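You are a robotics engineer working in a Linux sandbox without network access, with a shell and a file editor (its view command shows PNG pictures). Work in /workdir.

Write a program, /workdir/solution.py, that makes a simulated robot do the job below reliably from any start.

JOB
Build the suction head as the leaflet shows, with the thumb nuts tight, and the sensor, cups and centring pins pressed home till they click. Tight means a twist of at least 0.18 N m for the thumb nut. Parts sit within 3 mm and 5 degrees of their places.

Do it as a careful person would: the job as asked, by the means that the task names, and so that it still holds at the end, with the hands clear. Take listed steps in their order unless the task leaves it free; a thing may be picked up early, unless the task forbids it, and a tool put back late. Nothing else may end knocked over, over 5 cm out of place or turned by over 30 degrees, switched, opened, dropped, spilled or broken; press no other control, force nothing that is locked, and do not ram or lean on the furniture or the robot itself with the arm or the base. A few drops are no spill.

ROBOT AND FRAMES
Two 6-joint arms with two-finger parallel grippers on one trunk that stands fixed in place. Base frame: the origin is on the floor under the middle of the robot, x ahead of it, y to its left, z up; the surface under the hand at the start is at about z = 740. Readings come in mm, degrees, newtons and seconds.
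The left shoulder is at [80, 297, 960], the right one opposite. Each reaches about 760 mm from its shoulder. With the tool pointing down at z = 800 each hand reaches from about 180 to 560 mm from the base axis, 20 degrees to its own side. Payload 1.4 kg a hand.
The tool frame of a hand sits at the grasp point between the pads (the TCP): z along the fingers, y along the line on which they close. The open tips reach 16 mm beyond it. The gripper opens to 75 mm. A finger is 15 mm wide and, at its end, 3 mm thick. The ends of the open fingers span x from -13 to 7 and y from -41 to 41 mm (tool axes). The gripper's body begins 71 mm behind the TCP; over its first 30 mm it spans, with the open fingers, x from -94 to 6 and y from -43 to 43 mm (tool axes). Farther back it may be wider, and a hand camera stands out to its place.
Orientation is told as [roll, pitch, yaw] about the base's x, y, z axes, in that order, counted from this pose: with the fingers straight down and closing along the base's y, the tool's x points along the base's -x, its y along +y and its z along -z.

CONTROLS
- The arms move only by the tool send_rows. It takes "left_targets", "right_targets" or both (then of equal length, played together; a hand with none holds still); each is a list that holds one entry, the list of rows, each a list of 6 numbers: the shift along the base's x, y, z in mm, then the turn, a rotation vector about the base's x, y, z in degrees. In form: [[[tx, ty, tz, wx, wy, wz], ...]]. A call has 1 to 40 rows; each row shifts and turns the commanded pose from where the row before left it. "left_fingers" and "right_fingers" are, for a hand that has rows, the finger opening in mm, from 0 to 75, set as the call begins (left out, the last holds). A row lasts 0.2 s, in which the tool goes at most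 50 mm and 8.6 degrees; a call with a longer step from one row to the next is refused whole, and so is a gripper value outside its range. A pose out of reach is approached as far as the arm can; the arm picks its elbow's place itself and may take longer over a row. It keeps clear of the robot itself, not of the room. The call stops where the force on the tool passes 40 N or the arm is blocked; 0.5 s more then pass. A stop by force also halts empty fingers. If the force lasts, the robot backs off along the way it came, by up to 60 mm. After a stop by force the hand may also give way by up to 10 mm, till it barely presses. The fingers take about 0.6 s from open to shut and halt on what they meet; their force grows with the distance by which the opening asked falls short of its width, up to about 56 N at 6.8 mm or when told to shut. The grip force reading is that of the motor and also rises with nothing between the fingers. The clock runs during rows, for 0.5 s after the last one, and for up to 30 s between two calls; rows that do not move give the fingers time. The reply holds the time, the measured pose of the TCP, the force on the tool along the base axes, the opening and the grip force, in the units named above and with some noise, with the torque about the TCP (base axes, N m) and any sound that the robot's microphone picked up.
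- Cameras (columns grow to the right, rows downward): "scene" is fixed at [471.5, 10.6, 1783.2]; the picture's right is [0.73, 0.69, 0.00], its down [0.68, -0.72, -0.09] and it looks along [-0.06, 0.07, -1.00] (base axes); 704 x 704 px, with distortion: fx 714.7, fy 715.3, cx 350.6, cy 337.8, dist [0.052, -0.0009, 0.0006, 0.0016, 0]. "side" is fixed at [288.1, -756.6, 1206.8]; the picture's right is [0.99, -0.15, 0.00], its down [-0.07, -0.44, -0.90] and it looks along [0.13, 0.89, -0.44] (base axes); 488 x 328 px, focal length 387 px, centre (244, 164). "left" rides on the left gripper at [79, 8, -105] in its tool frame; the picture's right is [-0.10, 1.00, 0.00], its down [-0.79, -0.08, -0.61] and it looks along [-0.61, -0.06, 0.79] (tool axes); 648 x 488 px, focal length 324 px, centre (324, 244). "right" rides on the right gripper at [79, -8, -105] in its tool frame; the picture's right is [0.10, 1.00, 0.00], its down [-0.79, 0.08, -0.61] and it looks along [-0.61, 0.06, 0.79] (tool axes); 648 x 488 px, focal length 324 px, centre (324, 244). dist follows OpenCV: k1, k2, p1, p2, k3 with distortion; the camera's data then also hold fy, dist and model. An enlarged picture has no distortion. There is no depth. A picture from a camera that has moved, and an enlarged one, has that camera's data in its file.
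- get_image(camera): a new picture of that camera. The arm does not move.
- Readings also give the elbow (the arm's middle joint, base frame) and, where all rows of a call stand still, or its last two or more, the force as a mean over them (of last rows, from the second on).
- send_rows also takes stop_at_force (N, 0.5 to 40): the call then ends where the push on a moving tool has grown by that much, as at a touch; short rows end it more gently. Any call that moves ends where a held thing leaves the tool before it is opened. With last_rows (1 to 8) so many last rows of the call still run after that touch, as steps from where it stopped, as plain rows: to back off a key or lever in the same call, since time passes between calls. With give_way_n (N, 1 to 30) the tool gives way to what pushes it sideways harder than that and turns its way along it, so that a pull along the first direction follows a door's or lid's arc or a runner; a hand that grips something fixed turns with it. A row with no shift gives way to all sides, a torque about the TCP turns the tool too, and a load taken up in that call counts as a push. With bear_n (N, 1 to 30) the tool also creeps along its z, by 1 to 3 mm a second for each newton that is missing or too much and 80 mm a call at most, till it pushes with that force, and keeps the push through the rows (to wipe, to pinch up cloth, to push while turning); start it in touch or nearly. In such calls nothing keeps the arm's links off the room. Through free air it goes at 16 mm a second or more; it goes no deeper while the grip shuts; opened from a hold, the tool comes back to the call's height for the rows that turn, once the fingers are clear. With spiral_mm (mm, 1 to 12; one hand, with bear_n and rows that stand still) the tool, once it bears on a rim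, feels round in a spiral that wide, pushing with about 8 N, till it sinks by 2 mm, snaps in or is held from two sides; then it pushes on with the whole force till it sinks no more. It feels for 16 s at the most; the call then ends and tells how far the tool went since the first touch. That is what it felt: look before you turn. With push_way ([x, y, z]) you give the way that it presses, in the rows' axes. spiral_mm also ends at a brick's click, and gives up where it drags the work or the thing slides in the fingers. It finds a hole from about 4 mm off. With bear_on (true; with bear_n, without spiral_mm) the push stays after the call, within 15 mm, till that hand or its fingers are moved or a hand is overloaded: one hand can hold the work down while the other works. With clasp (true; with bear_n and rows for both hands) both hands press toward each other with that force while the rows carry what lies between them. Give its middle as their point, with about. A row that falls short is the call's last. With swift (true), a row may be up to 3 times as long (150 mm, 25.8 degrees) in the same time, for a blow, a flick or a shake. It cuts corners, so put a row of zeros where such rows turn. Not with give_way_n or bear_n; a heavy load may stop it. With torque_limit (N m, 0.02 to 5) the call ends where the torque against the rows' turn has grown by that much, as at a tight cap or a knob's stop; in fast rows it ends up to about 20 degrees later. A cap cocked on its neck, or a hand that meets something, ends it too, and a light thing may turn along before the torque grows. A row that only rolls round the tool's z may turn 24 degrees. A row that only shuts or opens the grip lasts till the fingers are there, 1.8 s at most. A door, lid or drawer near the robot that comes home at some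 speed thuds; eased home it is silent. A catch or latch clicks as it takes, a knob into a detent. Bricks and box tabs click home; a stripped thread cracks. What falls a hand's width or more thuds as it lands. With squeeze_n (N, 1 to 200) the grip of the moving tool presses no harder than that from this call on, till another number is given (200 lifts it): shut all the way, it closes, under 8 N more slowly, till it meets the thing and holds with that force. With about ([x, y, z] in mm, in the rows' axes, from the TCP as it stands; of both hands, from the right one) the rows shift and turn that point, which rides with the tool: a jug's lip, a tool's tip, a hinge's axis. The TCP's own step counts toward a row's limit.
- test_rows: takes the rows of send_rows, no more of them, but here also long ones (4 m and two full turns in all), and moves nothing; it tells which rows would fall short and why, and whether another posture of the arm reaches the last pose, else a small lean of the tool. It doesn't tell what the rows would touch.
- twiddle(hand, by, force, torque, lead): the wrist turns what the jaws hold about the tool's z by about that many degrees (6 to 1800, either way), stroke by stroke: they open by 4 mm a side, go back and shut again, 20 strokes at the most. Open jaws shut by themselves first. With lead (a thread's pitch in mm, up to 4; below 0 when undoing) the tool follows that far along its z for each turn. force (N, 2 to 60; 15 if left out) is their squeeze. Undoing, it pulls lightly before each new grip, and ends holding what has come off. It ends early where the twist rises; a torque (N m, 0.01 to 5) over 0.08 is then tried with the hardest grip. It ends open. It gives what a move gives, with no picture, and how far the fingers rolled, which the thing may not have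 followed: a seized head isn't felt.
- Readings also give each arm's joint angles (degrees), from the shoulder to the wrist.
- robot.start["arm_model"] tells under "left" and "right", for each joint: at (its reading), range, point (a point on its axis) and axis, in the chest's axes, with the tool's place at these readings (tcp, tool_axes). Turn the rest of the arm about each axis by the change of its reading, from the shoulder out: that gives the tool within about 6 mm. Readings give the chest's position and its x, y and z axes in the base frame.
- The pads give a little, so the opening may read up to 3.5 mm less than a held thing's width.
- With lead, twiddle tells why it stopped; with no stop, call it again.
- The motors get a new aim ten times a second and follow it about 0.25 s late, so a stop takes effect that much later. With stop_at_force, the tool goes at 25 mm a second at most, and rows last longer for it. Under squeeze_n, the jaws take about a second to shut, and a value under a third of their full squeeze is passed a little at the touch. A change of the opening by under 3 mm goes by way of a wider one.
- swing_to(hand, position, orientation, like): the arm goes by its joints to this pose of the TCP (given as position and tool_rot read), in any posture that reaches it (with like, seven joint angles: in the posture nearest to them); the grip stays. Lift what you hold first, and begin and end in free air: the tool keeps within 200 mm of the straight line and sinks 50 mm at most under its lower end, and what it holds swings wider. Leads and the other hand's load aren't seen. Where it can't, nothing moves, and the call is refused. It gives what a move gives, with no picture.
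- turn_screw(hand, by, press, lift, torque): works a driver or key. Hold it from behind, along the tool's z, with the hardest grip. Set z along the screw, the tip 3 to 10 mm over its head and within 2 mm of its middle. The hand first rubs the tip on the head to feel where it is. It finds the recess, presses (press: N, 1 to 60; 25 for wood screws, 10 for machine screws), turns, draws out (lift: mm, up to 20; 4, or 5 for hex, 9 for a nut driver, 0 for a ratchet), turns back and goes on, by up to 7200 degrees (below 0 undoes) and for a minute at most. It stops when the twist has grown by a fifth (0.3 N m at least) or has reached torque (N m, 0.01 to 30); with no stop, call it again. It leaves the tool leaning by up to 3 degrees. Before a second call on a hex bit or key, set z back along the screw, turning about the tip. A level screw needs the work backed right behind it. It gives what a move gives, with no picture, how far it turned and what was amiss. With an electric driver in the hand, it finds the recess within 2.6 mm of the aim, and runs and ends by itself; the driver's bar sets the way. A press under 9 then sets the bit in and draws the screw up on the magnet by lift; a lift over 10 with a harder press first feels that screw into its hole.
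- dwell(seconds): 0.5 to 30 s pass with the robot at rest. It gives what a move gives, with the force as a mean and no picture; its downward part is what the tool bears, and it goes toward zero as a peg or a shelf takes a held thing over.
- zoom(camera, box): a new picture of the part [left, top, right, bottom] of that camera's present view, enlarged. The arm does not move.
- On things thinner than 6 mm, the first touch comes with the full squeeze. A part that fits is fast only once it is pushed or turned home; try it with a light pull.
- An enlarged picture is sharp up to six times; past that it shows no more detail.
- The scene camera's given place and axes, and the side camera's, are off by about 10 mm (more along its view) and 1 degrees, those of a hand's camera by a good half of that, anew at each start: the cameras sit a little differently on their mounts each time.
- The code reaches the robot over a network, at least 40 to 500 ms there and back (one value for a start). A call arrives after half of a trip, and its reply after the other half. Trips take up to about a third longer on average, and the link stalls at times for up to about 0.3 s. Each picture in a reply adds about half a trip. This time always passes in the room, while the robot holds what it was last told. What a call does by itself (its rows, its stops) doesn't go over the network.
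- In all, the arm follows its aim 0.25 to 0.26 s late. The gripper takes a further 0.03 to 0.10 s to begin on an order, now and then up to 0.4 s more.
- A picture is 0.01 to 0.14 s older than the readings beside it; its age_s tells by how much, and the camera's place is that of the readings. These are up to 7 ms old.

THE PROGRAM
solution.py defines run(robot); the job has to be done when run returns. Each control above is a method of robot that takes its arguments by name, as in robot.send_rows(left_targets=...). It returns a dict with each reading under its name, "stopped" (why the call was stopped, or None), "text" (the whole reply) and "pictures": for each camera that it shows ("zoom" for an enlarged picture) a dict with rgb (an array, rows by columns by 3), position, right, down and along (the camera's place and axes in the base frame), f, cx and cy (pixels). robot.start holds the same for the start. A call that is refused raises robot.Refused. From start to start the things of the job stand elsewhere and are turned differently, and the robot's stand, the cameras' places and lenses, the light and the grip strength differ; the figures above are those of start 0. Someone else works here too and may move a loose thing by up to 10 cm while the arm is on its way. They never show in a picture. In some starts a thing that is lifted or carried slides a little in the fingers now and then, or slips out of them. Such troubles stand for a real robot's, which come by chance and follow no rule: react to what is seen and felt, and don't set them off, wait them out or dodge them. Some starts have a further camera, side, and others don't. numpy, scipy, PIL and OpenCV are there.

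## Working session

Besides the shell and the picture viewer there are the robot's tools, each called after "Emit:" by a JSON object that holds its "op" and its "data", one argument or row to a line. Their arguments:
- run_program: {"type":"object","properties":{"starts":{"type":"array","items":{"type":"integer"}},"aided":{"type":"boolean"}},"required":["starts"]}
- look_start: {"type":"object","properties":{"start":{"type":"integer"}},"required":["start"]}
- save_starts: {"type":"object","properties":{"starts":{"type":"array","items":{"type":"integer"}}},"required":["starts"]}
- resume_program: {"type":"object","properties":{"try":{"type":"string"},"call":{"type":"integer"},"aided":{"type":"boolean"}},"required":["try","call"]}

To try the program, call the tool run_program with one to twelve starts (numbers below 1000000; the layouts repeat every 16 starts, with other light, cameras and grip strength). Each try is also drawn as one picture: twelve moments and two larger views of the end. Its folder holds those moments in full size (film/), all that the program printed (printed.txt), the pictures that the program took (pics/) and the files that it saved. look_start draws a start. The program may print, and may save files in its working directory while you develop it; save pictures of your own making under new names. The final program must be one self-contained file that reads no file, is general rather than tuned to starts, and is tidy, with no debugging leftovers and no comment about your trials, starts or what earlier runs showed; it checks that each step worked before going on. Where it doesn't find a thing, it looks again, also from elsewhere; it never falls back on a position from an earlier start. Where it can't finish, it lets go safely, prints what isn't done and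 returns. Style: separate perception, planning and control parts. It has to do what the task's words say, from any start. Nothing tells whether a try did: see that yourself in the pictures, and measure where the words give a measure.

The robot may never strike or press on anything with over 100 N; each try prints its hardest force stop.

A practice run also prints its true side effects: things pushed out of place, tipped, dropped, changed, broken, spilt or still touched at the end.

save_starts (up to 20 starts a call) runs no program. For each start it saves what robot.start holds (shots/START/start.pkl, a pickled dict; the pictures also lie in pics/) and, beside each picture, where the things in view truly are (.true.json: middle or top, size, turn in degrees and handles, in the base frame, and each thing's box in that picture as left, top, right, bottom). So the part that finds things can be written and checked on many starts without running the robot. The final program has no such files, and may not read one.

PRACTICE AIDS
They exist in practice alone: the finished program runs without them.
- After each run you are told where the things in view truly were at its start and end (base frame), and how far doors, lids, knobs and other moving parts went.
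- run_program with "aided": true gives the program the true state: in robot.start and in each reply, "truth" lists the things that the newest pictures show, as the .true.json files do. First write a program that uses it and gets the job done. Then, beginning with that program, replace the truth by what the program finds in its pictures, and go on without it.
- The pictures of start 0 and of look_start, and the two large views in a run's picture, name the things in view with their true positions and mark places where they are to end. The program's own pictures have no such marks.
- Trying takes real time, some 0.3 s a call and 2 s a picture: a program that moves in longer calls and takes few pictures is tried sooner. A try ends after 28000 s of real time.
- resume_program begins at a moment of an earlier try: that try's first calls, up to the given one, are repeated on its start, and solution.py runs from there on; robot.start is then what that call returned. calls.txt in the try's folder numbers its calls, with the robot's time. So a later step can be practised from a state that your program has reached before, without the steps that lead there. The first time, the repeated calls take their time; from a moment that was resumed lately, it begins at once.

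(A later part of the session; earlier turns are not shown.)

View /workdir/v/a.png

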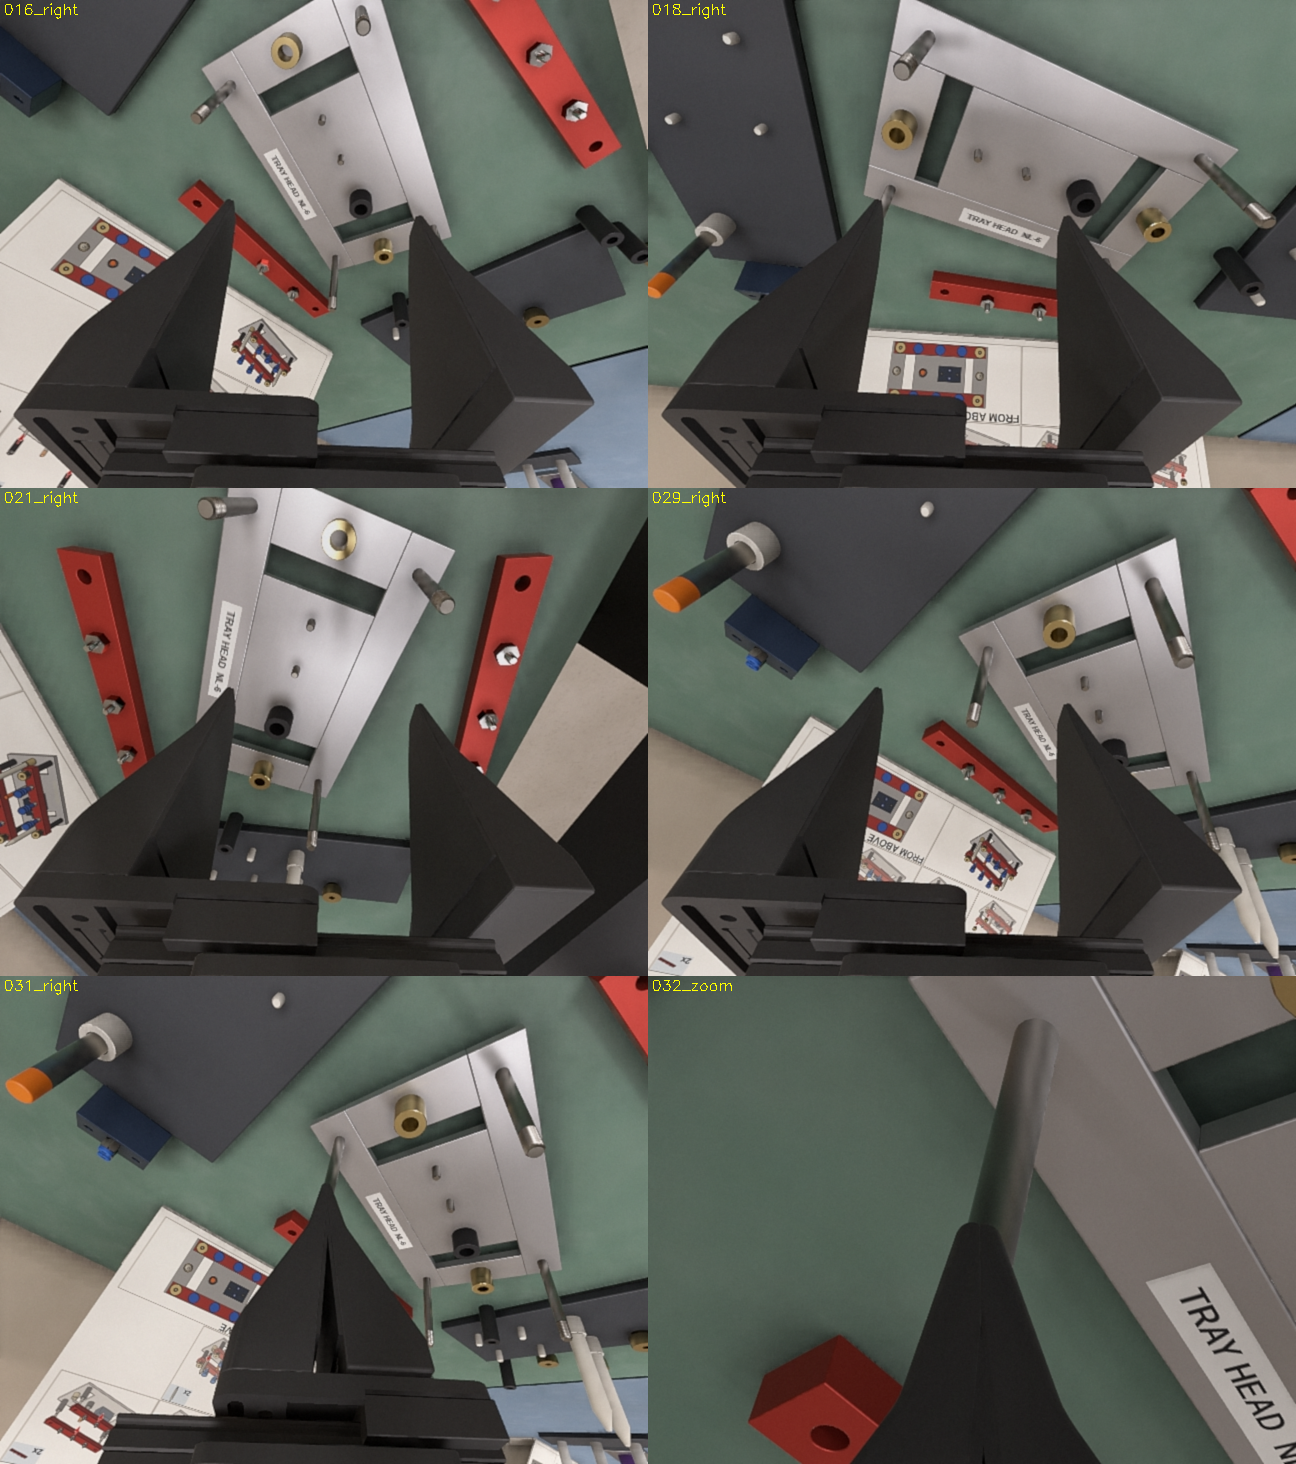

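View /workdir/v/b.png

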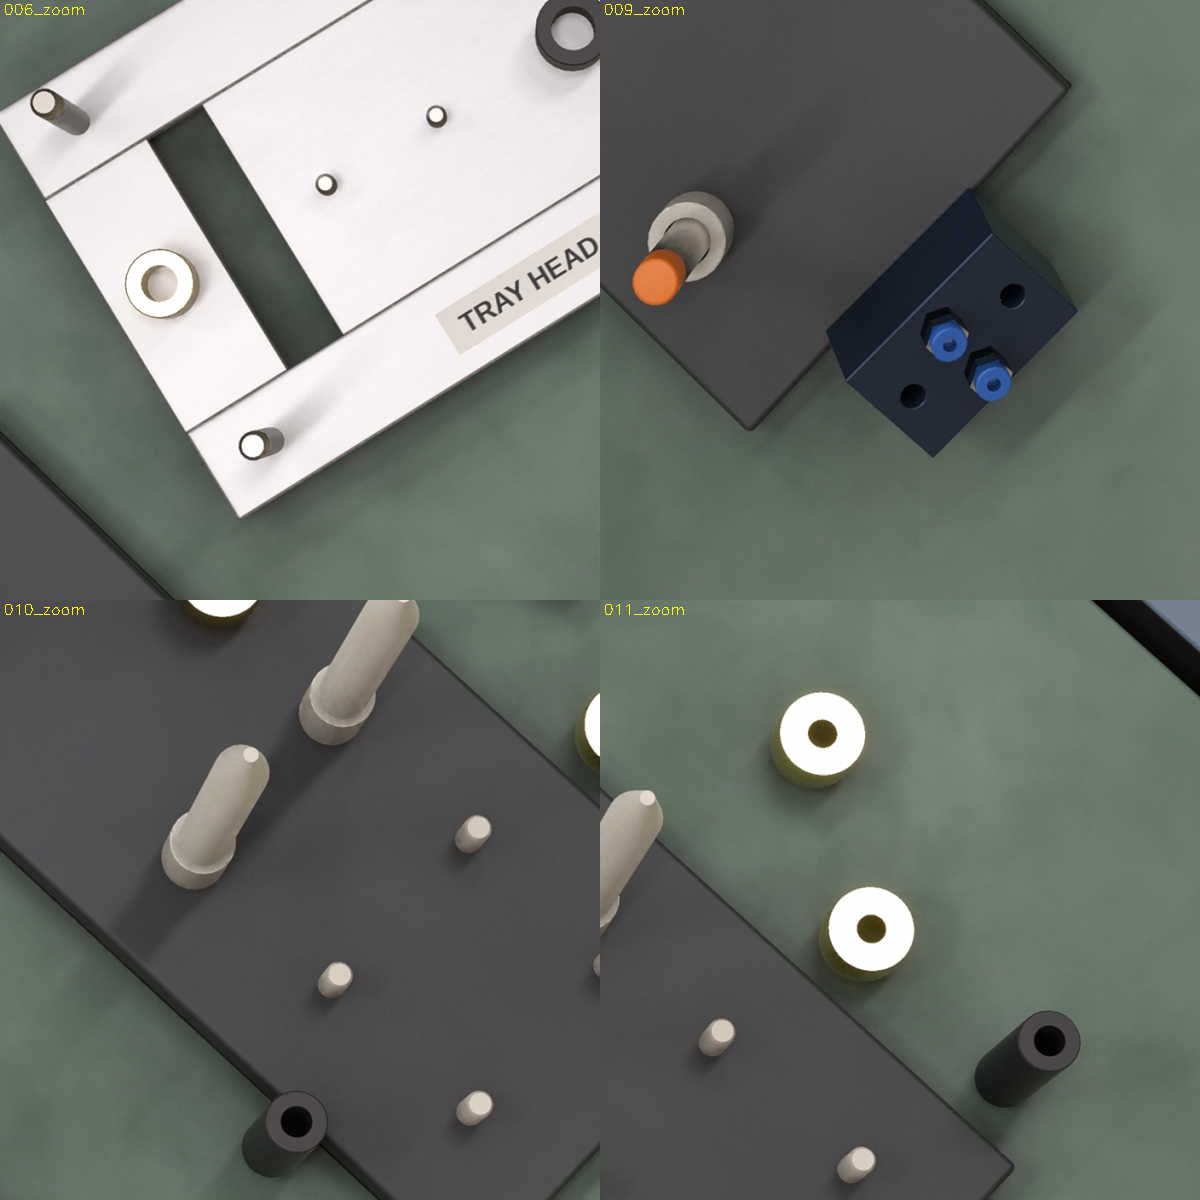

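```bash
mkdir -p /workdir/dev && cd /workdir && cat > dev/base.py <<'EOF'
import numpy as np, pickle, time, os, sys, json
from scipy.spatial.transform import Rotation as Rot
R0=np.diag([-1.,1,-1])
Z=np.array([0,0,1.])
def rot(axis,deg): 
    axis=np.asarray(axis,float); return Rot.from_rotvec(axis/np.linalg.norm(axis)*np.radians(deg)).as_matrix()
def read_R(e): return Rot.from_euler('xyz',e,degrees=True).as_matrix()@R0
def toolR(yaw,lean=0,side=0): return rot(Z,yaw)@rot([0,1,0],-lean)@rot([1,0,0],side)@R0
class Kin:
    def __init__(s,h,chest=(0,0,960)):
        s.sg=1 if h=='right' else -1
        s.o=np.array([60,-300*s.sg,0.])+chest
        s.lo=np.array([-148,-88,2,-88,2,-118.]); s.hi=np.array([173,118,175,88,178,118.])
    def fk(s,q):
        a=s.sg*q[0]; A=rot(Z,a); r=A[:,0]
        d=lambda t: r*np.sin(np.radians(t))+Z*np.cos(np.radians(t))
        t=q[1]+q[2]+q[3]
        W=s.o+20*r+264*d(q[1])+252.25*d(q[1]+q[2]-13.76)+73.9*d(t)
        R=A@rot([0,1,0],t-180)@rot([1,0,0],-s.sg*(q[4]-90))@rot(Z,-s.sg*q[5])@R0
        return W+166.3*R[:,2]+44.2*R[:,0],R
    def ik(s,p,R):
        W=p-166.3*R[:,2]-44.2*R[:,0]-s.o
        a=np.degrees(np.arctan2(W[1],W[0]))
        M=rot(Z,-a)@R@R0
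        e=Rot.from_matrix(M).as_euler('YXZ',degrees=True)
        t=e[0]+180
        h=np.hypot(W[0],W[1])-20-73.9*np.sin(np.radians(t)); v=W[2]-73.9*np.cos(np.radians(t))
        L=np.hypot(h,v)
        if L>=516.2: return None
        b=np.degrees(np.arccos((L*L-264**2-252.25**2)/(2*264*252.25)))
        q2=np.degrees(np.arctan2(h,v)-np.arctan2(252.25*np.sin(np.radians(b)),264+252.25*np.cos(np.radians(b))))
        return np.array([s.sg*a,q2,b+13.76,t-q2-b-13.76,90-s.sg*e[1],-s.sg*e[2]])
    def ok(s,p,R,m=2):
        q=s.ik(np.asarray(p,float),R)
        return q is not None and (q>s.lo+m).all() and (q<s.hi-m).all() and q[2]>24
def qof(r,h): return np.delete(r[h+'_joint angles'],2)
class Dev:
    def __init__(s,robot):
        s.robot=robot; s.r=robot.start; s.log=[]; s.n=0
        s.kin={h:Kin(h) for h in('left','right')}
        s.cmd={h:[np.array(s.r[h+'_position']),read_R(s.r[h+'_tool_rot'])] for h in('left','right')}
    def call(s,name,**kw):
        r=getattr(s.robot,name)(**kw); s.n+=1
        if 'left_position' in r: s.r=r
        s.log.append(dict(name=name,kw=kw,r={k:v for k,v in r.items() if k!='pictures'},state={k:v for k,v in s.r.items() if k!='pictures'},cmd={h:list(v) for h,v in s.cmd.items()},pics={c:{k:v for k,v in p.items() if k!='rgb'} for c,p in r['pictures'].items()},n=s.n))
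        return r
    def save(s): pickle.dump(s.log,open('log.pkl','wb'))
    def go(s,h,p,R=None,f=None,v=40,w=8,still=1,quiet=False,**kw):
        p=np.array(p,float); p0,Ra=s.cmd[h]
        if R is None: R=Ra
        d=p-p0; ww=Rot.from_matrix(R@Ra.T).as_rotvec(degrees=True)
        n=int(max(np.linalg.norm(d)/v,np.linalg.norm(ww)/w))+1
        for i in range(1,n+1):
            if not s.kin[h].ok(p0+d*i/n,Rot.from_rotvec(ww*i/n,degrees=True).as_matrix()@Ra):
                print('UNREACHABLE',h,p,i,n); return None
        kw[h+'_targets']=[[list(np.r_[d,ww]/n)]*n+[[0]*6]*still]
        if f is not None: kw[h+'_fingers']=f
        s.cmd[h]=[p,R]
        r=s.call('send_rows',**kw)
        if not quiet: print(s.n,h,np.round(p,1),'->',np.round(np.array(r[h+'_position'])-p,1),r[h+'_tool_rot'],r[h+'_wrist_force'],r[h+'_opening'],r['stopped'],r['time_s'])
        return r
    def pic(s,c): return s.call('get_image',camera=c)['pictures'][c]
    def zoom(s,c,pic,P,mag):
        x=np.array(P)-pic['position']; H,W=pic['rgb'].shape[:2]
        u=pic['cx']+pic['f']*(x@pic['right'])/(x@pic['along']); v=pic['cy']+pic['f']*(x@pic['down'])/(x@pic['along'])
        w,h=W/mag/2,H/mag/2; u=np.clip(u,w,W-w); v=np.clip(v,h,H-h)
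        return s.call('zoom',camera=c,box=[int(u-w),int(v-h),int(u+w),int(v+h)])['pictures']['zoom']
EOF
cat > /tmp/a.py <<'EOF'
import sys; sys.path.insert(0,'/workdir/dev')
from base import *
for i in range(0,16,3):
    s=pickle.load(open(f'/workdir/shots/{i}/start.pkl','rb'))
    for h in('left','right'):
        k=Kin(h,s['chest position']); m=s['arm_model'][h]; q=np.delete(m['at'],2)
        p,R=k.fk(q)
        print(i,h,np.round(p-m['tcp']-np.array(s['chest position']),2),np.round(p-s[h+'_position'],2),np.round(Rot.from_matrix(R@read_R(s[h+'_tool_rot']).T).as_rotvec(degrees=True),2),np.round(k.ik(p,R)-q,4))
        c=s['pictures'][h]; Rr=read_R(s[h+'_tool_rot'])
        print('     ',np.round(Rr.T@(c['position']-s[h+'_position']),1),np.round(Rr.T@c['right'],4),np.round(Rr.T@c['along'],4))
EOF
python3 /tmp/a.py
```

```text
0 left [-0.15  0.02  0.1 ] [-0.05 -0.18 -0.1 ] [ 0.   -0.05 -0.01] [-0. -0.  0.  0.  0. -0.]
      [  78.9    7.3 -104.9] [-9.670e-02  9.953e-01 -3.000e-04] [-0.6095 -0.059   0.7907]
0 right [-0.25 -0.04  0.09] [-0.15 -0.04 -0.11] [-0.01 -0.01  0.01] [-0. -0.  0. -0.  0.  0.]
      [  78.9   -7.6 -104.2] [9.860e-02 9.951e-01 1.000e-04] [-0.6088  0.0603  0.791 ]
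3 left [-0.22 -0.03  0.13] [-0.62  0.07 -0.07] [-0.04 -0.02  0.02] [-0.  0.  0.  0.  0. -0.]
      [  80.     7.1 -105. ] [-0.0963  0.9954  0.0027] [-0.6092 -0.061   0.7907]
3 right [-0.18  0.04  0.08] [-0.48  0.44  0.08] [ 0.05 -0.01 -0.02] [ 0. -0.  0. -0. -0.  0.]
      [  79.    -8.  -104.4] [0.0984 0.9951 0.001 ] [-0.6092  0.0594  0.7907]
6 left [-0.24  0.01  0.11] [-0.24  0.11  0.41] [-0.03  0.04 -0.05] [-0. -0.  0. -0. -0.  0.]
      [  79.9    7.8 -105.1] [-9.910e-02  9.951e-01  4.000e-04] [-0.6083 -0.061   0.7914]
6 right [-0.2  -0.03  0.06] [0.   0.17 0.16] [-0.05 -0.02  0.  ] [ 0.  0.  0. -0.  0.  0.]
      [  79.4   -8.  -104.1] [9.650e-02 9.953e-01 5.000e-04] [-0.6096  0.0586  0.7907]
9 left [-0.18 -0.03  0.1 ] [-0.08  0.07  0.1 ] [ 0.01  0.01 -0.  ] [ 0. -0. -0.  0.  0.  0.]
      [  79.4    8.6 -105. ] [-9.790e-02  9.952e-01 -8.000e-04] [-0.6093 -0.0593  0.7908]
9 right [-0.2  -0.02  0.1 ] [0.   0.08 0.2 ] [-0.01 -0.04 -0.07] [ 0. -0.  0. -0. -0.  0.]
      [  79.2   -7.5 -104.1] [ 9.570e-02  9.954e-01 -2.000e-04] [-0.6102  0.0589  0.7901]
12 left [-0.2  -0.03  0.03] [-0.2   0.27  0.03] [ 0.03  0.05 -0.01] [-0. -0.  0.  0.  0. -0.]
      [  79.8    8.1 -105.1] [-9.910e-02  9.951e-01 -4.000e-04] [-0.6101 -0.0605  0.79  ]
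12 right [-0.21 -0.06  0.06] [-0.31 -0.16  0.26] [ 0.03 -0.03 -0.04] [ 0.  0.  0. -0. -0.  0.]
      [  79.8   -8.3 -104.4] [ 9.490e-02  9.955e-01 -1.000e-04] [-0.6115  0.0584  0.7891]
15 left [-0.21 -0.    0.06] [-0.31 -0.2  -0.04] [ 0.02 -0.03 -0.06] [-0.  0.  0.  0.  0. -0.]
      [  78.7    7.6 -105.1] [-9.840e-02  9.951e-01 -3.000e-04] [-0.6102 -0.0601  0.7899]
15 right [-0.23  0.02  0.05] [-0.33 -0.18  0.05] [ 0.02  0.03 -0.04] [ 0.  0.  0.  0.  0. -0.]
      [  78.6   -7.5 -104.3] [0.0971 0.9953 0.    ] [-0.6098  0.0595  0.7904]
```

```bash
cd /workdir && sed -i 's/44\.2/44.0/g' dev/base.py && cat > dev/e1.py <<'EOF'
def run(robot):
    d=Dev(robot)
    T={}
    for t in robot.start['truth']: T.setdefault(t['name'],[]).append(t)
    F=np.array(T['suction head frame'][0]['centre'])
    d.go('left',[200,450,940],toolR(30)); d.go('right',[200,-450,940],toolR(-30))
    sc=d.pic('scene')
    for n in T:
        if n in ('suction head frame','cup rail'):
            for t in T[n]: d.zoom('scene',sc,t['centre'],3.3)
    rng=np.random.default_rng(1)
    for h,sg in(('right',1),('left',-1)):
        k=d.kin[h]
        d.go(h,[300,-150*sg,930],toolR(20*sg))
        cnt=0
        while cnt<14:
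            p=F+np.array([rng.uniform(-120,60),rng.uniform(-200,60)*sg,rng.uniform(85,150)])
            az=np.degrees(np.arctan2(p[1]-k.o[1],p[0]-k.o[0]))
            R=rot(Z,az)@rot([0,1,0],-rng.uniform(-10,30))@rot([1,0,0],rng.uniform(-10,10))@rot(Z,rng.uniform(-70,70))@R0
            c=p+R@[79,0,-105]; a=R@[-.61,0,.79]; x=F-[0,0,40]-c
            if not k.ok(p,R) or x@a/np.linalg.norm(x)<0.88 or c[2]<900: continue
            if d.go(h,p,R) is None: continue
            d.pic(h); cnt+=1
        d.go(h,[300,-150*sg,930],toolR(20*sg))
        if h=='right':
            for n in ('vacuum block','tray sensor','suction cup','cup rail'):
                P=np.array(T[n][-1 if n=='cup rail' else 0]['centre'])
                az=np.degrees(np.arctan2(P[1]-k.o[1],P[0]-k.o[0]))
                for lean,back in((35,70),(10,20)):
                    p=P-rot(Z,az)@[back,0,0]; p[2]=865
                    if d.go(h,p,toolR(az,lean)) is None: continue
                    pic=d.pic(h); d.zoom(h,pic,P,2.5)
        else:
            for n,P in (('nut',T['thumb nut'][0]['centre']),('pin',[380,300,800]),('stud',F+[0,60,0])):
                P=np.array(P)
                az=np.degrees(np.arctan2(P[1]-k.o[1],P[0]-k.o[0]))
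                for lean,back in((35,90),(10,40)):
                    p=P-rot(Z,az)@[back,0,0]; p[2]=890
                    if d.go(h,p,toolR(az,lean)) is None: continue
                    pic=d.pic(h); d.zoom(h,pic,P,2.)
        d.go(h,[300,-150*sg,930],toolR(20*sg))
        d.go(h,[200,-450*sg,940],toolR(-30*sg))
    d.pic('scene')
    d.save()
EOF
cat dev/base.py dev/e1.py > solution.py
```

```text
(no output)
```

Emit:
{"op": "run_program", "data": {
  "starts": [0,15,14],
  "aided": true
}}

```text
start 0: the program ran to its end; ended at 125 s after 110 calls; force stops 0; side effects: none; picture: runs/004_start0/film.png
truly, at the start (base frame, mm): suction head frame middle [410.0, 54.0, 785.0], turned 75.0 degrees; vacuum block middle [566.0, -177.0, 766.0], turned 88.0 degrees; spacer sleeve middle [525.0, 411.0, 762.0], turned -169.0 degrees; spacer sleeve middle [258.0, 249.0, 762.0], turned 111.0 degrees; spacer sleeve middle [475.0, 250.0, 762.0], turned 10.0 degrees; spacer sleeve middle [242.0, 287.0, 762.0], turned -161.0 degrees; cup rail middle [252.0, 70.0, 756.0], turned -82.0 degrees; cup rail middle [561.0, 93.0, 756.0], turned 86.0 degrees; tray sensor middle [495.0, -210.0, 793.0], turned 90.0 degrees; thumb nut middle [416.0, 445.0, 748.0], turned -91.0 degrees; thumb nut middle [350.0, 358.0, 760.0], turned 170.0 degrees; thumb nut middle [220.0, 336.0, 748.0], turned -50.0 degrees; thumb nut middle [466.0, 411.0, 748.0], turned -88.0 degrees; suction cup middle [421.0, -256.0, 754.0], turned -15.0 degrees; suction cup middle [315.0, -251.0, 754.0], turned 164.0 degrees; suction cup middle [259.0, -98.0, 754.0], turned 109.0 degrees
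truly, at the end (base frame, mm): suction head frame middle [410.0, 54.0, 785.0], turned 75.0 degrees; vacuum block middle [566.0, -177.0, 766.0], turned 88.0 degrees; spacer sleeve middle [525.0, 411.0, 762.0], turned -169.0 degrees; spacer sleeve middle [258.0, 249.0, 762.0], turned 111.0 degrees; spacer sleeve middle [475.0, 250.0, 762.0], turned 10.0 degrees; spacer sleeve middle [242.0, 287.0, 762.0], turned -161.0 degrees; cup rail middle [252.0, 70.0, 756.0], turned -82.0 degrees; cup rail middle [561.0, 93.0, 756.0], turned 86.0 degrees; tray sensor middle [495.0, -210.0, 793.0], turned 90.0 degrees; thumb nut middle [416.0, 445.0, 748.0], turned -91.0 degrees; thumb nut middle [350.0, 358.0, 760.0], turned 170.0 degrees; thumb nut middle [220.0, 336.0, 748.0], turned -50.0 degrees; thumb nut middle [466.0, 411.0, 748.0], turned -88.0 degrees; suction cup middle [421.0, -256.0, 754.0], turned -15.0 degrees; suction cup middle [315.0, -251.0, 754.0], turned 164.0 degrees; suction cup middle [259.0, -98.0, 754.0], turned 109.0 degrees
0, -30.2] [-1.1, 2.2, -0.2] 74.9 None 67.8
60 left [300. 150. 930.] -> [-2.2  0.4  1. ] [-0.4, -0.3, -19.8] [-2.9, 2.4, -2.4] 74.9 None 70.3
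61 left [445.   63.6 909.1] -> [-0.6  1.3  3.7] [5.4, 1.4, -65.4] [-6.6, 5.2, -1.5] 74.9 None 72.4
63 left [317.8 121.3 879.4] -> [ 3.8  1.2 -1.1] [12.0, -14.5, -87.8] [2.8, -0.7, 0.7] 74.9 None 74.5
65 left [311.3 160.3 876.1] -> [-0.1 -0.  -2.2] [4.1, -13.6, -63.8] [-1.1, 0.0, -1.2] 74.9 None 76.5
67 left [341.9 228.6 918.2] -> [-1.9 -2.  -5.2] [14.8, -4.8, -79.9] [-1.6, -0.1, -2.6] 74.9 None 78.4
69 left [367.3  75.8 880.2] -> [0.3 1.1 0.1] [0.1, -10.7, -94.5] [-4.2, 3.7, -1.3] 74.9 None 80.4
71 left [329.  146.2 900.1] -> [-0.9 -4.5 -1.4] [21.7, -13.3, -100.3] [2.1, -2.7, 1.2] 74.9 None 82.2
73 left [313.8 153.5 892. ] -> [ 0.2 -1.4 -1.1] [20.4, -13.7, -91.6] [2.1, -1.8, 0.8] 74.9 None 83.8
75 left [456.8  92.2 877.6] -> [-0.7 -2.6  4.3] [-4.4, 2.4, -85.1] [-10.2, 5.3, -1.7] 74.9 None 86.0
UNREACHABLE left [410.65519641  73.85581959 880.64320754] 1 15
77 left [339.9 110.9 906.2] -> [ 1.7 -0.2 -1.5] [-3.4, -8.9, -23.4] [3.7, -1.8, 0.8] 74.9 None 88.8
79 left [301.8 240.4 883.7] -> [-0.1 -1.5  0.8] [-1.6, 10.5, -84.1] [2.3, -1.4, -0.4] 74.9 None 91.7
81 left [355.9 238.8 911.6] -> [-0.6  1.6  1.6] [-10.9, -3.0, -69.8] [-4.2, 0.0, -2.0] 74.9 None 93.5
83 left [338.9 104.1 922.4] -> [0.1 1.1 3.3] [-3.9, 2.8, 10.3] [-1.6, 1.5, -0.2] 74.9 None 97.0
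85 left [325.4 190.7 902.1] -> [-0.2 -4.3  2.4] [-1.7, -10.2, -16.4] [3.2, -1.6, 0.2] 74.9 None 99.0
87 left [321.4 127.8 894.5] -> [ 1.   0.5 -0.5] [13.1, -6.4, -98.2] [3.3, -1.7, -0.2] 74.9 None 102.5
89 left [300. 150. 930.] -> [-0.8  1.   0.9] [0.5, -0.6, -20.7] [-3.3, 0.8, -0.9] 74.9 None 105.7
90 left [332.6 411.1 890. ] -> [ 3.2 -1.   5.2] [0.1, -35.4, 22.1] [-0.3, -0.9, 1.1] 74.9 None 108.0
93 left [379.  429.9 890. ] -> [-0.6 -2.5  1.8] [0.0, -10.3, 22.3] [-3.4, -1.8, -0.7] 74.9 None 110.4
96 left [290. 300. 890.] -> [3.9 0.4 3.3] [-0.1, -34.7, 0.1] [2.0, 2.5, 1.1] 74.9 None 112.9
99 left [340. 300. 890.] -> [-0.1 -1.5  1.3] [-0.3, -10.8, -0.2] [-3.7, 0.7, -1.4] 74.9 None 115.3
102 left [330.5 156.2 890. ] -> [ 3.1 -1.2  0.8] [-0.5, -34.7, -27.4] [2.5, 0.6, 0.7] 74.9 None 117.8
105 left [374.7 132.8 890. ] -> [0.  1.4 1.6] [0.0, -10.5, -28.0] [-4.1, 3.1, -1.3] 74.9 None 120.2
108 left [300. 150. 930.] -> [ 3.8 -1.1  0.8] [0.0, 0.0, -20.0] [1.1, 0.1, 0.2] 74.9 None 122.4
109 left [200. 450. 940.] -> [-2.6 -4.  -1. ] [0.4, 0.0, 30.0] [-1.2, -2.6, -2.3] 74.9 None 124.9

start 15: the program ran to its end; ended at 111 s after 110 calls; force stops 0; side effects: none; picture: runs/004_start15/film.png
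truly, at the start (base frame, mm): suction head frame middle [375.0, 55.0, 785.0], turned -89.0 degrees; vacuum block middle [489.0, -85.0, 767.0], turned 94.0 degrees; spacer sleeve middle [516.0, 419.0, 762.0], turned 62.0 degrees; spacer sleeve middle [223.0, 371.0, 762.0], turned -155.0 degrees; spacer sleeve middle [570.0, 191.0, 762.0], turned 15.0 degrees; spacer sleeve middle [362.0, 386.0, 774.0], turned 26.0 degrees; cup rail middle [266.0, 112.0, 756.0], turned -90.0 degrees; cup rail middle [495.0, 102.0, 756.0], turned 81.0 degrees; tray sensor middle [495.0, -210.0, 793.0], turned 90.0 degrees; thumb nut middle [239.0, 281.0, 748.0], turned -112.0 degrees; thumb nut middle [403.0, 229.0, 748.0], turned 59.0 degrees; thumb nut middle [520.0, 371.0, 760.0], turned -166.0 degrees; thumb nut middle [344.0, 319.0, 760.0], turned 14.0 degrees; suction cup middle [404.0, -91.0, 752.0], turned -159.0 degrees; suction cup middle [442.0, -160.0, 766.0], turned -68.0 degrees; suction cup middle [483.0, -286.0, 754.0], turned 104.0 degrees
truly, at the end (base frame, mm): suction head frame middle [375.0, 55.0, 785.0], turned -89.0 degrees; vacuum block middle [489.0, -85.0, 767.0], turned 94.0 degrees; spacer sleeve middle [516.0, 419.0, 762.0], turned 62.0 degrees; spacer sleeve middle [223.0, 371.0, 762.0], turned -155.0 degrees; spacer sleeve middle [570.0, 191.0, 762.0], turned 15.0 degrees; spacer sleeve middle [362.0, 386.0, 774.0], turned 26.0 degrees; cup rail middle [266.0, 112.0, 756.0], turned -90.0 degrees; cup rail middle [495.0, 102.0, 756.0], turned 81.0 degrees; tray sensor middle [495.0, -210.0, 793.0], turned 90.0 degrees; thumb nut middle [239.0, 281.0, 748.0], turned -112.0 degrees; thumb nut middle [403.0, 229.0, 748.0], turned 59.0 degrees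; thumb nut middle [520.0, 371.0, 760.0], turned -166.0 degrees; thumb nut middle [344.0, 319.0, 760.0], turned 14.0 degrees; suction cup middle [404.0, -91.0, 752.0], turned -159.0 degrees; suction cup middle [442.0, -160.0, 766.0], turned -68.0 degrees; suction cup middle [483.0, -286.0, 754.0], turned 104.0 degrees
50.  940.] -> [-0.9  1.5 -1.4] [-0.1, 0.1, -30.0] [-0.6, 0.5, -0.8] 75.0 None 60.5
60 left [300. 150. 930.] -> [-0.3 -0.5  0.9] [-0.2, -0.1, -19.9] [-2.6, 2.6, -0.8] 75.0 None 62.9
61 left [410.   64.6 909.1] -> [-0.1  1.6  2.8] [5.2, 1.3, -67.9] [-5.6, 4.9, -1.9] 75.0 None 65.2
63 left [282.8 122.3 879.4] -> [ 1.7  2.5 -0.3] [11.9, -14.6, -91.5] [2.8, -1.0, 1.3] 75.0 None 67.0
65 left [276.3 161.3 876.1] -> [ 1.  -0.3 -1.1] [4.4, -14.0, -67.5] [1.0, -0.7, -1.4] 75.0 None 68.9
67 left [306.9 229.6 918.2] -> [-4.2 -2.5 -3.5] [14.8, -4.8, -81.4] [0.2, -0.7, -0.1] 75.0 None 70.5
69 left [332.3  76.8 880.2] -> [0.3 2.6 2.8] [0.2, -11.2, -97.6] [-2.3, 3.0, -1.2] 75.0 None 72.4
71 left [294.  147.2 900.1] -> [ 1.2 -1.  -0. ] [21.8, -13.0, -102.9] [2.9, -2.0, 0.6] 75.0 None 74.0
73 left [278.8 154.5 892. ] -> [ 2.1 -1.6  0.6] [20.6, -14.1, -95.3] [1.9, 0.4, -0.6] 75.0 None 75.5
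75 left [421.8  93.2 877.6] -> [-1.  -0.1  2.4] [-4.6, 2.5, -87.1] [-7.1, 4.5, -0.8] 75.0 None 77.4
77 left [375.7  74.9 880.6] -> [-0.7 -0.3 -3.6] [5.3, 11.8, 29.9] [4.7, -3.0, 0.2] 75.0 None 81.4
79 left [304.9 111.9 906.2] -> [ 0.  -0.  -1.5] [-3.5, -9.0, -26.2] [4.1, -2.8, 0.3] 75.0 None 84.1
81 left [266.8 241.4 883.7] -> [ 0.9 -2.9 -0.4] [-1.0, 10.3, -85.9] [0.9, -2.4, -1.6] 75.0 None 86.8
83 left [320.9 239.8 911.6] -> [-2.8  0.5  0.5] [-11.0, -2.8, -71.0] [-3.3, -0.2, -1.6] 75.0 None 88.4
85 left [303.9 105.1 922.4] -> [-0.8  0.4  1.4] [-3.9, 2.8, 6.4] [-3.0, 2.3, -1.3] 75.0 None 91.5
87 left [290.4 191.7 902.1] -> [-0.1 -3.6 -0. ] [-1.7, -10.3, -18.9] [2.1, -1.8, 0.5] 75.0 None 93.3
89 left [300. 150. 930.] -> [-2.1  0.1  0.3] [-0.2, -0.3, -20.1] [-3.8, 2.9, -0.9] 75.0 None 94.8
90 left [149.5 290.5 890. ] -> [ 74.2 -72.1  21.8] [1.0, -17.0, -13.8] [1.9, -2.4, 2.1] 75.0 None 96.3
93 left [199.2 285.2 890. ] -> [ 74.4 -70.6  20.6] [-1.6, 7.1, -13.0] [-3.5, -0.4, -1.2] 75.0 None 98.3
96 left [290. 300. 890.] -> [ 76.5 -73.1  19.5] [0.9, -16.9, -7.5] [3.5, -1.4, 0.1] 75.0 None 100.4
99 left [340. 300. 890.] -> [ 75.4 -71.   22.4] [-1.6, 7.0, -7.1] [-6.4, 0.4, -1.5] 75.0 None 102.5
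102 left [297.4 160.6 890. ] -> [ 76.4 -72.6  16.6] [0.8, -16.8, -37.3] [3.5, -2.8, 0.8] 75.0 None 104.7
105 left [340.5 135.3 890. ] -> [ 69.9 -67.1  23.7] [-1.3, 4.1, -37.3] [-7.0, 4.4, -2.1] 75.0 None 106.6
108 left [300. 150. 930.] -> [109.1 -81.5 -15.8] [-1.5, 4.2, -37.2] [-0.9, 0.0, 0.2] 75.0 None 107.9
109 left [200. 450. 940.] -> [109.9 -80.2 -20.8] [-1.3, 5.1, 13.6] [2.9, 0.6, 1.0] 75.0 None 110.3

start 14: the program ran to its end; ended at 140 s after 107 calls; force stops 0; side effects: none; picture: runs/004_start14/film.png
truly, at the start (base frame, mm): suction head frame middle [477.0, 125.0, 785.0], turned -88.0 degrees; vacuum block middle [538.0, -246.0, 768.0], turned -82.0 degrees; spacer sleeve middle [641.0, 272.0, 762.0], turned -109.0 degrees; spacer sleeve middle [348.0, 388.0, 774.0], turned -172.0 degrees; spacer sleeve middle [531.0, 457.0, 762.0], turned 177.0 degrees; spacer sleeve middle [341.0, 478.0, 762.0], turned 74.0 degrees; cup rail middle [320.0, 159.0, 756.0], turned -74.0 degrees; cup rail middle [607.0, 79.0, 756.0], turned -89.0 degrees; tray sensor middle [587.0, -195.0, 793.0], turned 95.0 degrees; thumb nut middle [443.0, 279.0, 748.0], turned -100.0 degrees; thumb nut middle [323.0, 304.0, 752.0], turned -172.0 degrees; thumb nut middle [592.0, 282.0, 748.0], turned 95.0 degrees; thumb nut middle [415.0, 461.0, 752.0], turned -178.0 degrees; suction cup middle [461.0, -277.0, 752.0], turned 102.0 degrees; suction cup middle [404.0, -38.0, 754.0], turned -40.0 degrees; suction cup middle [656.0, -188.0, 754.0], turned 41.0 degrees
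truly, at the end (base frame, mm): suction head frame middle [477.0, 125.0, 785.0], turned -88.0 degrees; vacuum block middle [538.0, -246.0, 768.0], turned -82.0 degrees; spacer sleeve middle [641.0, 272.0, 762.0], turned -109.0 degrees; spacer sleeve middle [348.0, 388.0, 774.0], turned -172.0 degrees; spacer sleeve middle [531.0, 457.0, 762.0], turned 177.0 degrees; spacer sleeve middle [341.0, 478.0, 762.0], turned 74.0 degrees; cup rail middle [320.0, 159.0, 756.0], turned -74.0 degrees; cup rail middle [607.0, 79.0, 756.0], turned -89.0 degrees; tray sensor middle [587.0, -195.0, 793.0], turned 95.0 degrees; thumb nut middle [443.0, 279.0, 748.0], turned -100.0 degrees; thumb nut middle [323.0, 304.0, 752.0], turned -172.0 degrees; thumb nut middle [592.0, 282.0, 748.0], turned 95.0 degrees; thumb nut middle [415.0, 461.0, 752.0], turned -178.0 degrees; suction cup middle [461.0, -277.0, 752.0], turned 102.0 degrees; suction cup middle [404.0, -38.0, 754.0], turned -40.0 degrees; suction cup middle [656.0, -188.0, 754.0], turned 41.0 degrees
ht [ 200. -450.  940.] -> [-1.3  1.3 -2.7] [-0.5, -0.1, -30.0] [-0.9, 2.6, -0.2] 75.0 None 75.8
57 left [300. 150. 930.] -> [-4.4  0.5  1.1] [-0.4, -0.2, -20.0] [-3.8, 2.2, -1.8] 75.0 None 78.4
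58 left [408.9 299.6 918.2] -> [-1.1 -1.1 -2.5] [15.1, -4.1, -65.1] [2.7, -0.7, -0.4] 75.0 None 80.6
60 left [434.3 146.8 880.2] -> [-0.8  0.7  2.5] [0.3, -10.8, -81.0] [-5.4, 2.6, -1.6] 75.0 None 82.9
62 left [396.  217.2 900.1] -> [-0.9 -4.7 -2.1] [21.7, -12.8, -84.2] [3.4, -1.5, 0.6] 75.0 None 84.9
64 left [380.8 224.5 892. ] -> [-1.  -2.7 -1.4] [20.4, -13.6, -75.1] [4.1, -1.0, 0.3] 75.0 None 86.7
66 left [406.9 181.9 906.2] -> [-1.8  0.2  1. ] [-3.0, -9.7, -8.8] [-4.7, 0.5, -1.3] 75.0 None 90.0
68 left [368.8 311.4 883.7] -> [-1.3 -2.4 -0.8] [-1.3, 10.6, -67.9] [2.6, -0.5, 0.7] 75.0 None 93.0
70 left [422.9 309.8 911.6] -> [-2.3 -0.2  1.5] [-10.7, -3.0, -57.0] [-4.9, -0.1, -0.9] 75.0 None 95.0
72 left [405.9 175.1 922.4] -> [ 2.1 -0.5 -2.3] [-3.3, 3.5, 25.1] [4.3, 0.0, 0.6] 75.0 None 98.7
74 left [392.4 261.7 902.1] -> [ 1.6 -2.2 -2. ] [-1.5, -10.2, -0.5] [4.1, -0.9, 1.1] 75.0 None 100.9
76 left [395.4 122.6 888.1] -> [-0.7 -0.5  0.9] [12.6, -23.2, -57.3] [2.2, -1.2, 0.2] 75.0 None 103.7
78 left [388.4 198.8 894.5] -> [ 1.2 -3.2 -2.3] [13.5, -6.6, -82.8] [1.4, -2.3, -0.3] 75.0 None 106.0
80 left [385.9 210.1 898.6] -> [ 1.7 -0.9 -0.8] [-7.9, -12.7, 8.9] [3.7, -0.9, 1.1] 75.0 None 109.8
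82 left [392.5 200.9 895.1] -> [-0.1  0.8 -2.1] [9.1, -11.7, -73.5] [3.6, 0.1, 0.0] 75.0 None 113.4
84 left [442.8 158.7 895. ] -> [-5.5  3.2  0.8] [12.8, -25.9, -52.4] [-3.3, 1.9, -0.2] 75.0 None 115.7
86 left [300. 150. 930.] -> [-1.7  2.3 -4.4] [0.6, 1.0, -20.4] [1.4, -1.3, -1.4] 75.0 None 118.3
87 left [353.1 283.9 890. ] -> [ 0.6 -0.8  1.3] [0.4, -34.5, -3.1] [3.2, -0.4, 0.9] 75.0 None 120.3
90 left [403.1 281.2 890. ] -> [-3.2 -2.1  0. ] [0.3, -10.5, -3.3] [-3.7, 1.7, -1.2] 75.0 None 123.0
93 left [290. 300. 890.] -> [ 2.4 -3.4  1.6] [0.1, -34.6, -0.7] [3.8, -1.1, 0.6] 75.0 None 125.6
96 left [340. 300. 890.] -> [-2.5 -0.5 -0.3] [0.4, -10.1, -0.1] [-4.5, -0.3, -0.5] 75.0 None 128.3
99 left [390.2 208.9 890. ] -> [-1.8 -1.3 -0.9] [-0.3, -34.2, -15.0] [2.0, 0.2, 0.6] 75.0 None 131.0
102 left [438.4 195.6 890. ] -> [-2.8 -0.4  1.9] [0.1, -10.2, -15.4] [-4.8, 1.1, -0.9] 75.0 None 133.7
105 left [300. 150. 930.] -> [ 4.2  0.1 -1. ] [0.0, -0.2, -20.5] [4.7, -1.8, 0.9] 75.0 None 136.3
106 left [200. 450. 940.] -> [ 0.1 -0.9  0.1] [0.5, 0.0, 30.0] [-1.7, -2.2, -2.3] 75.0 None 138.9
```

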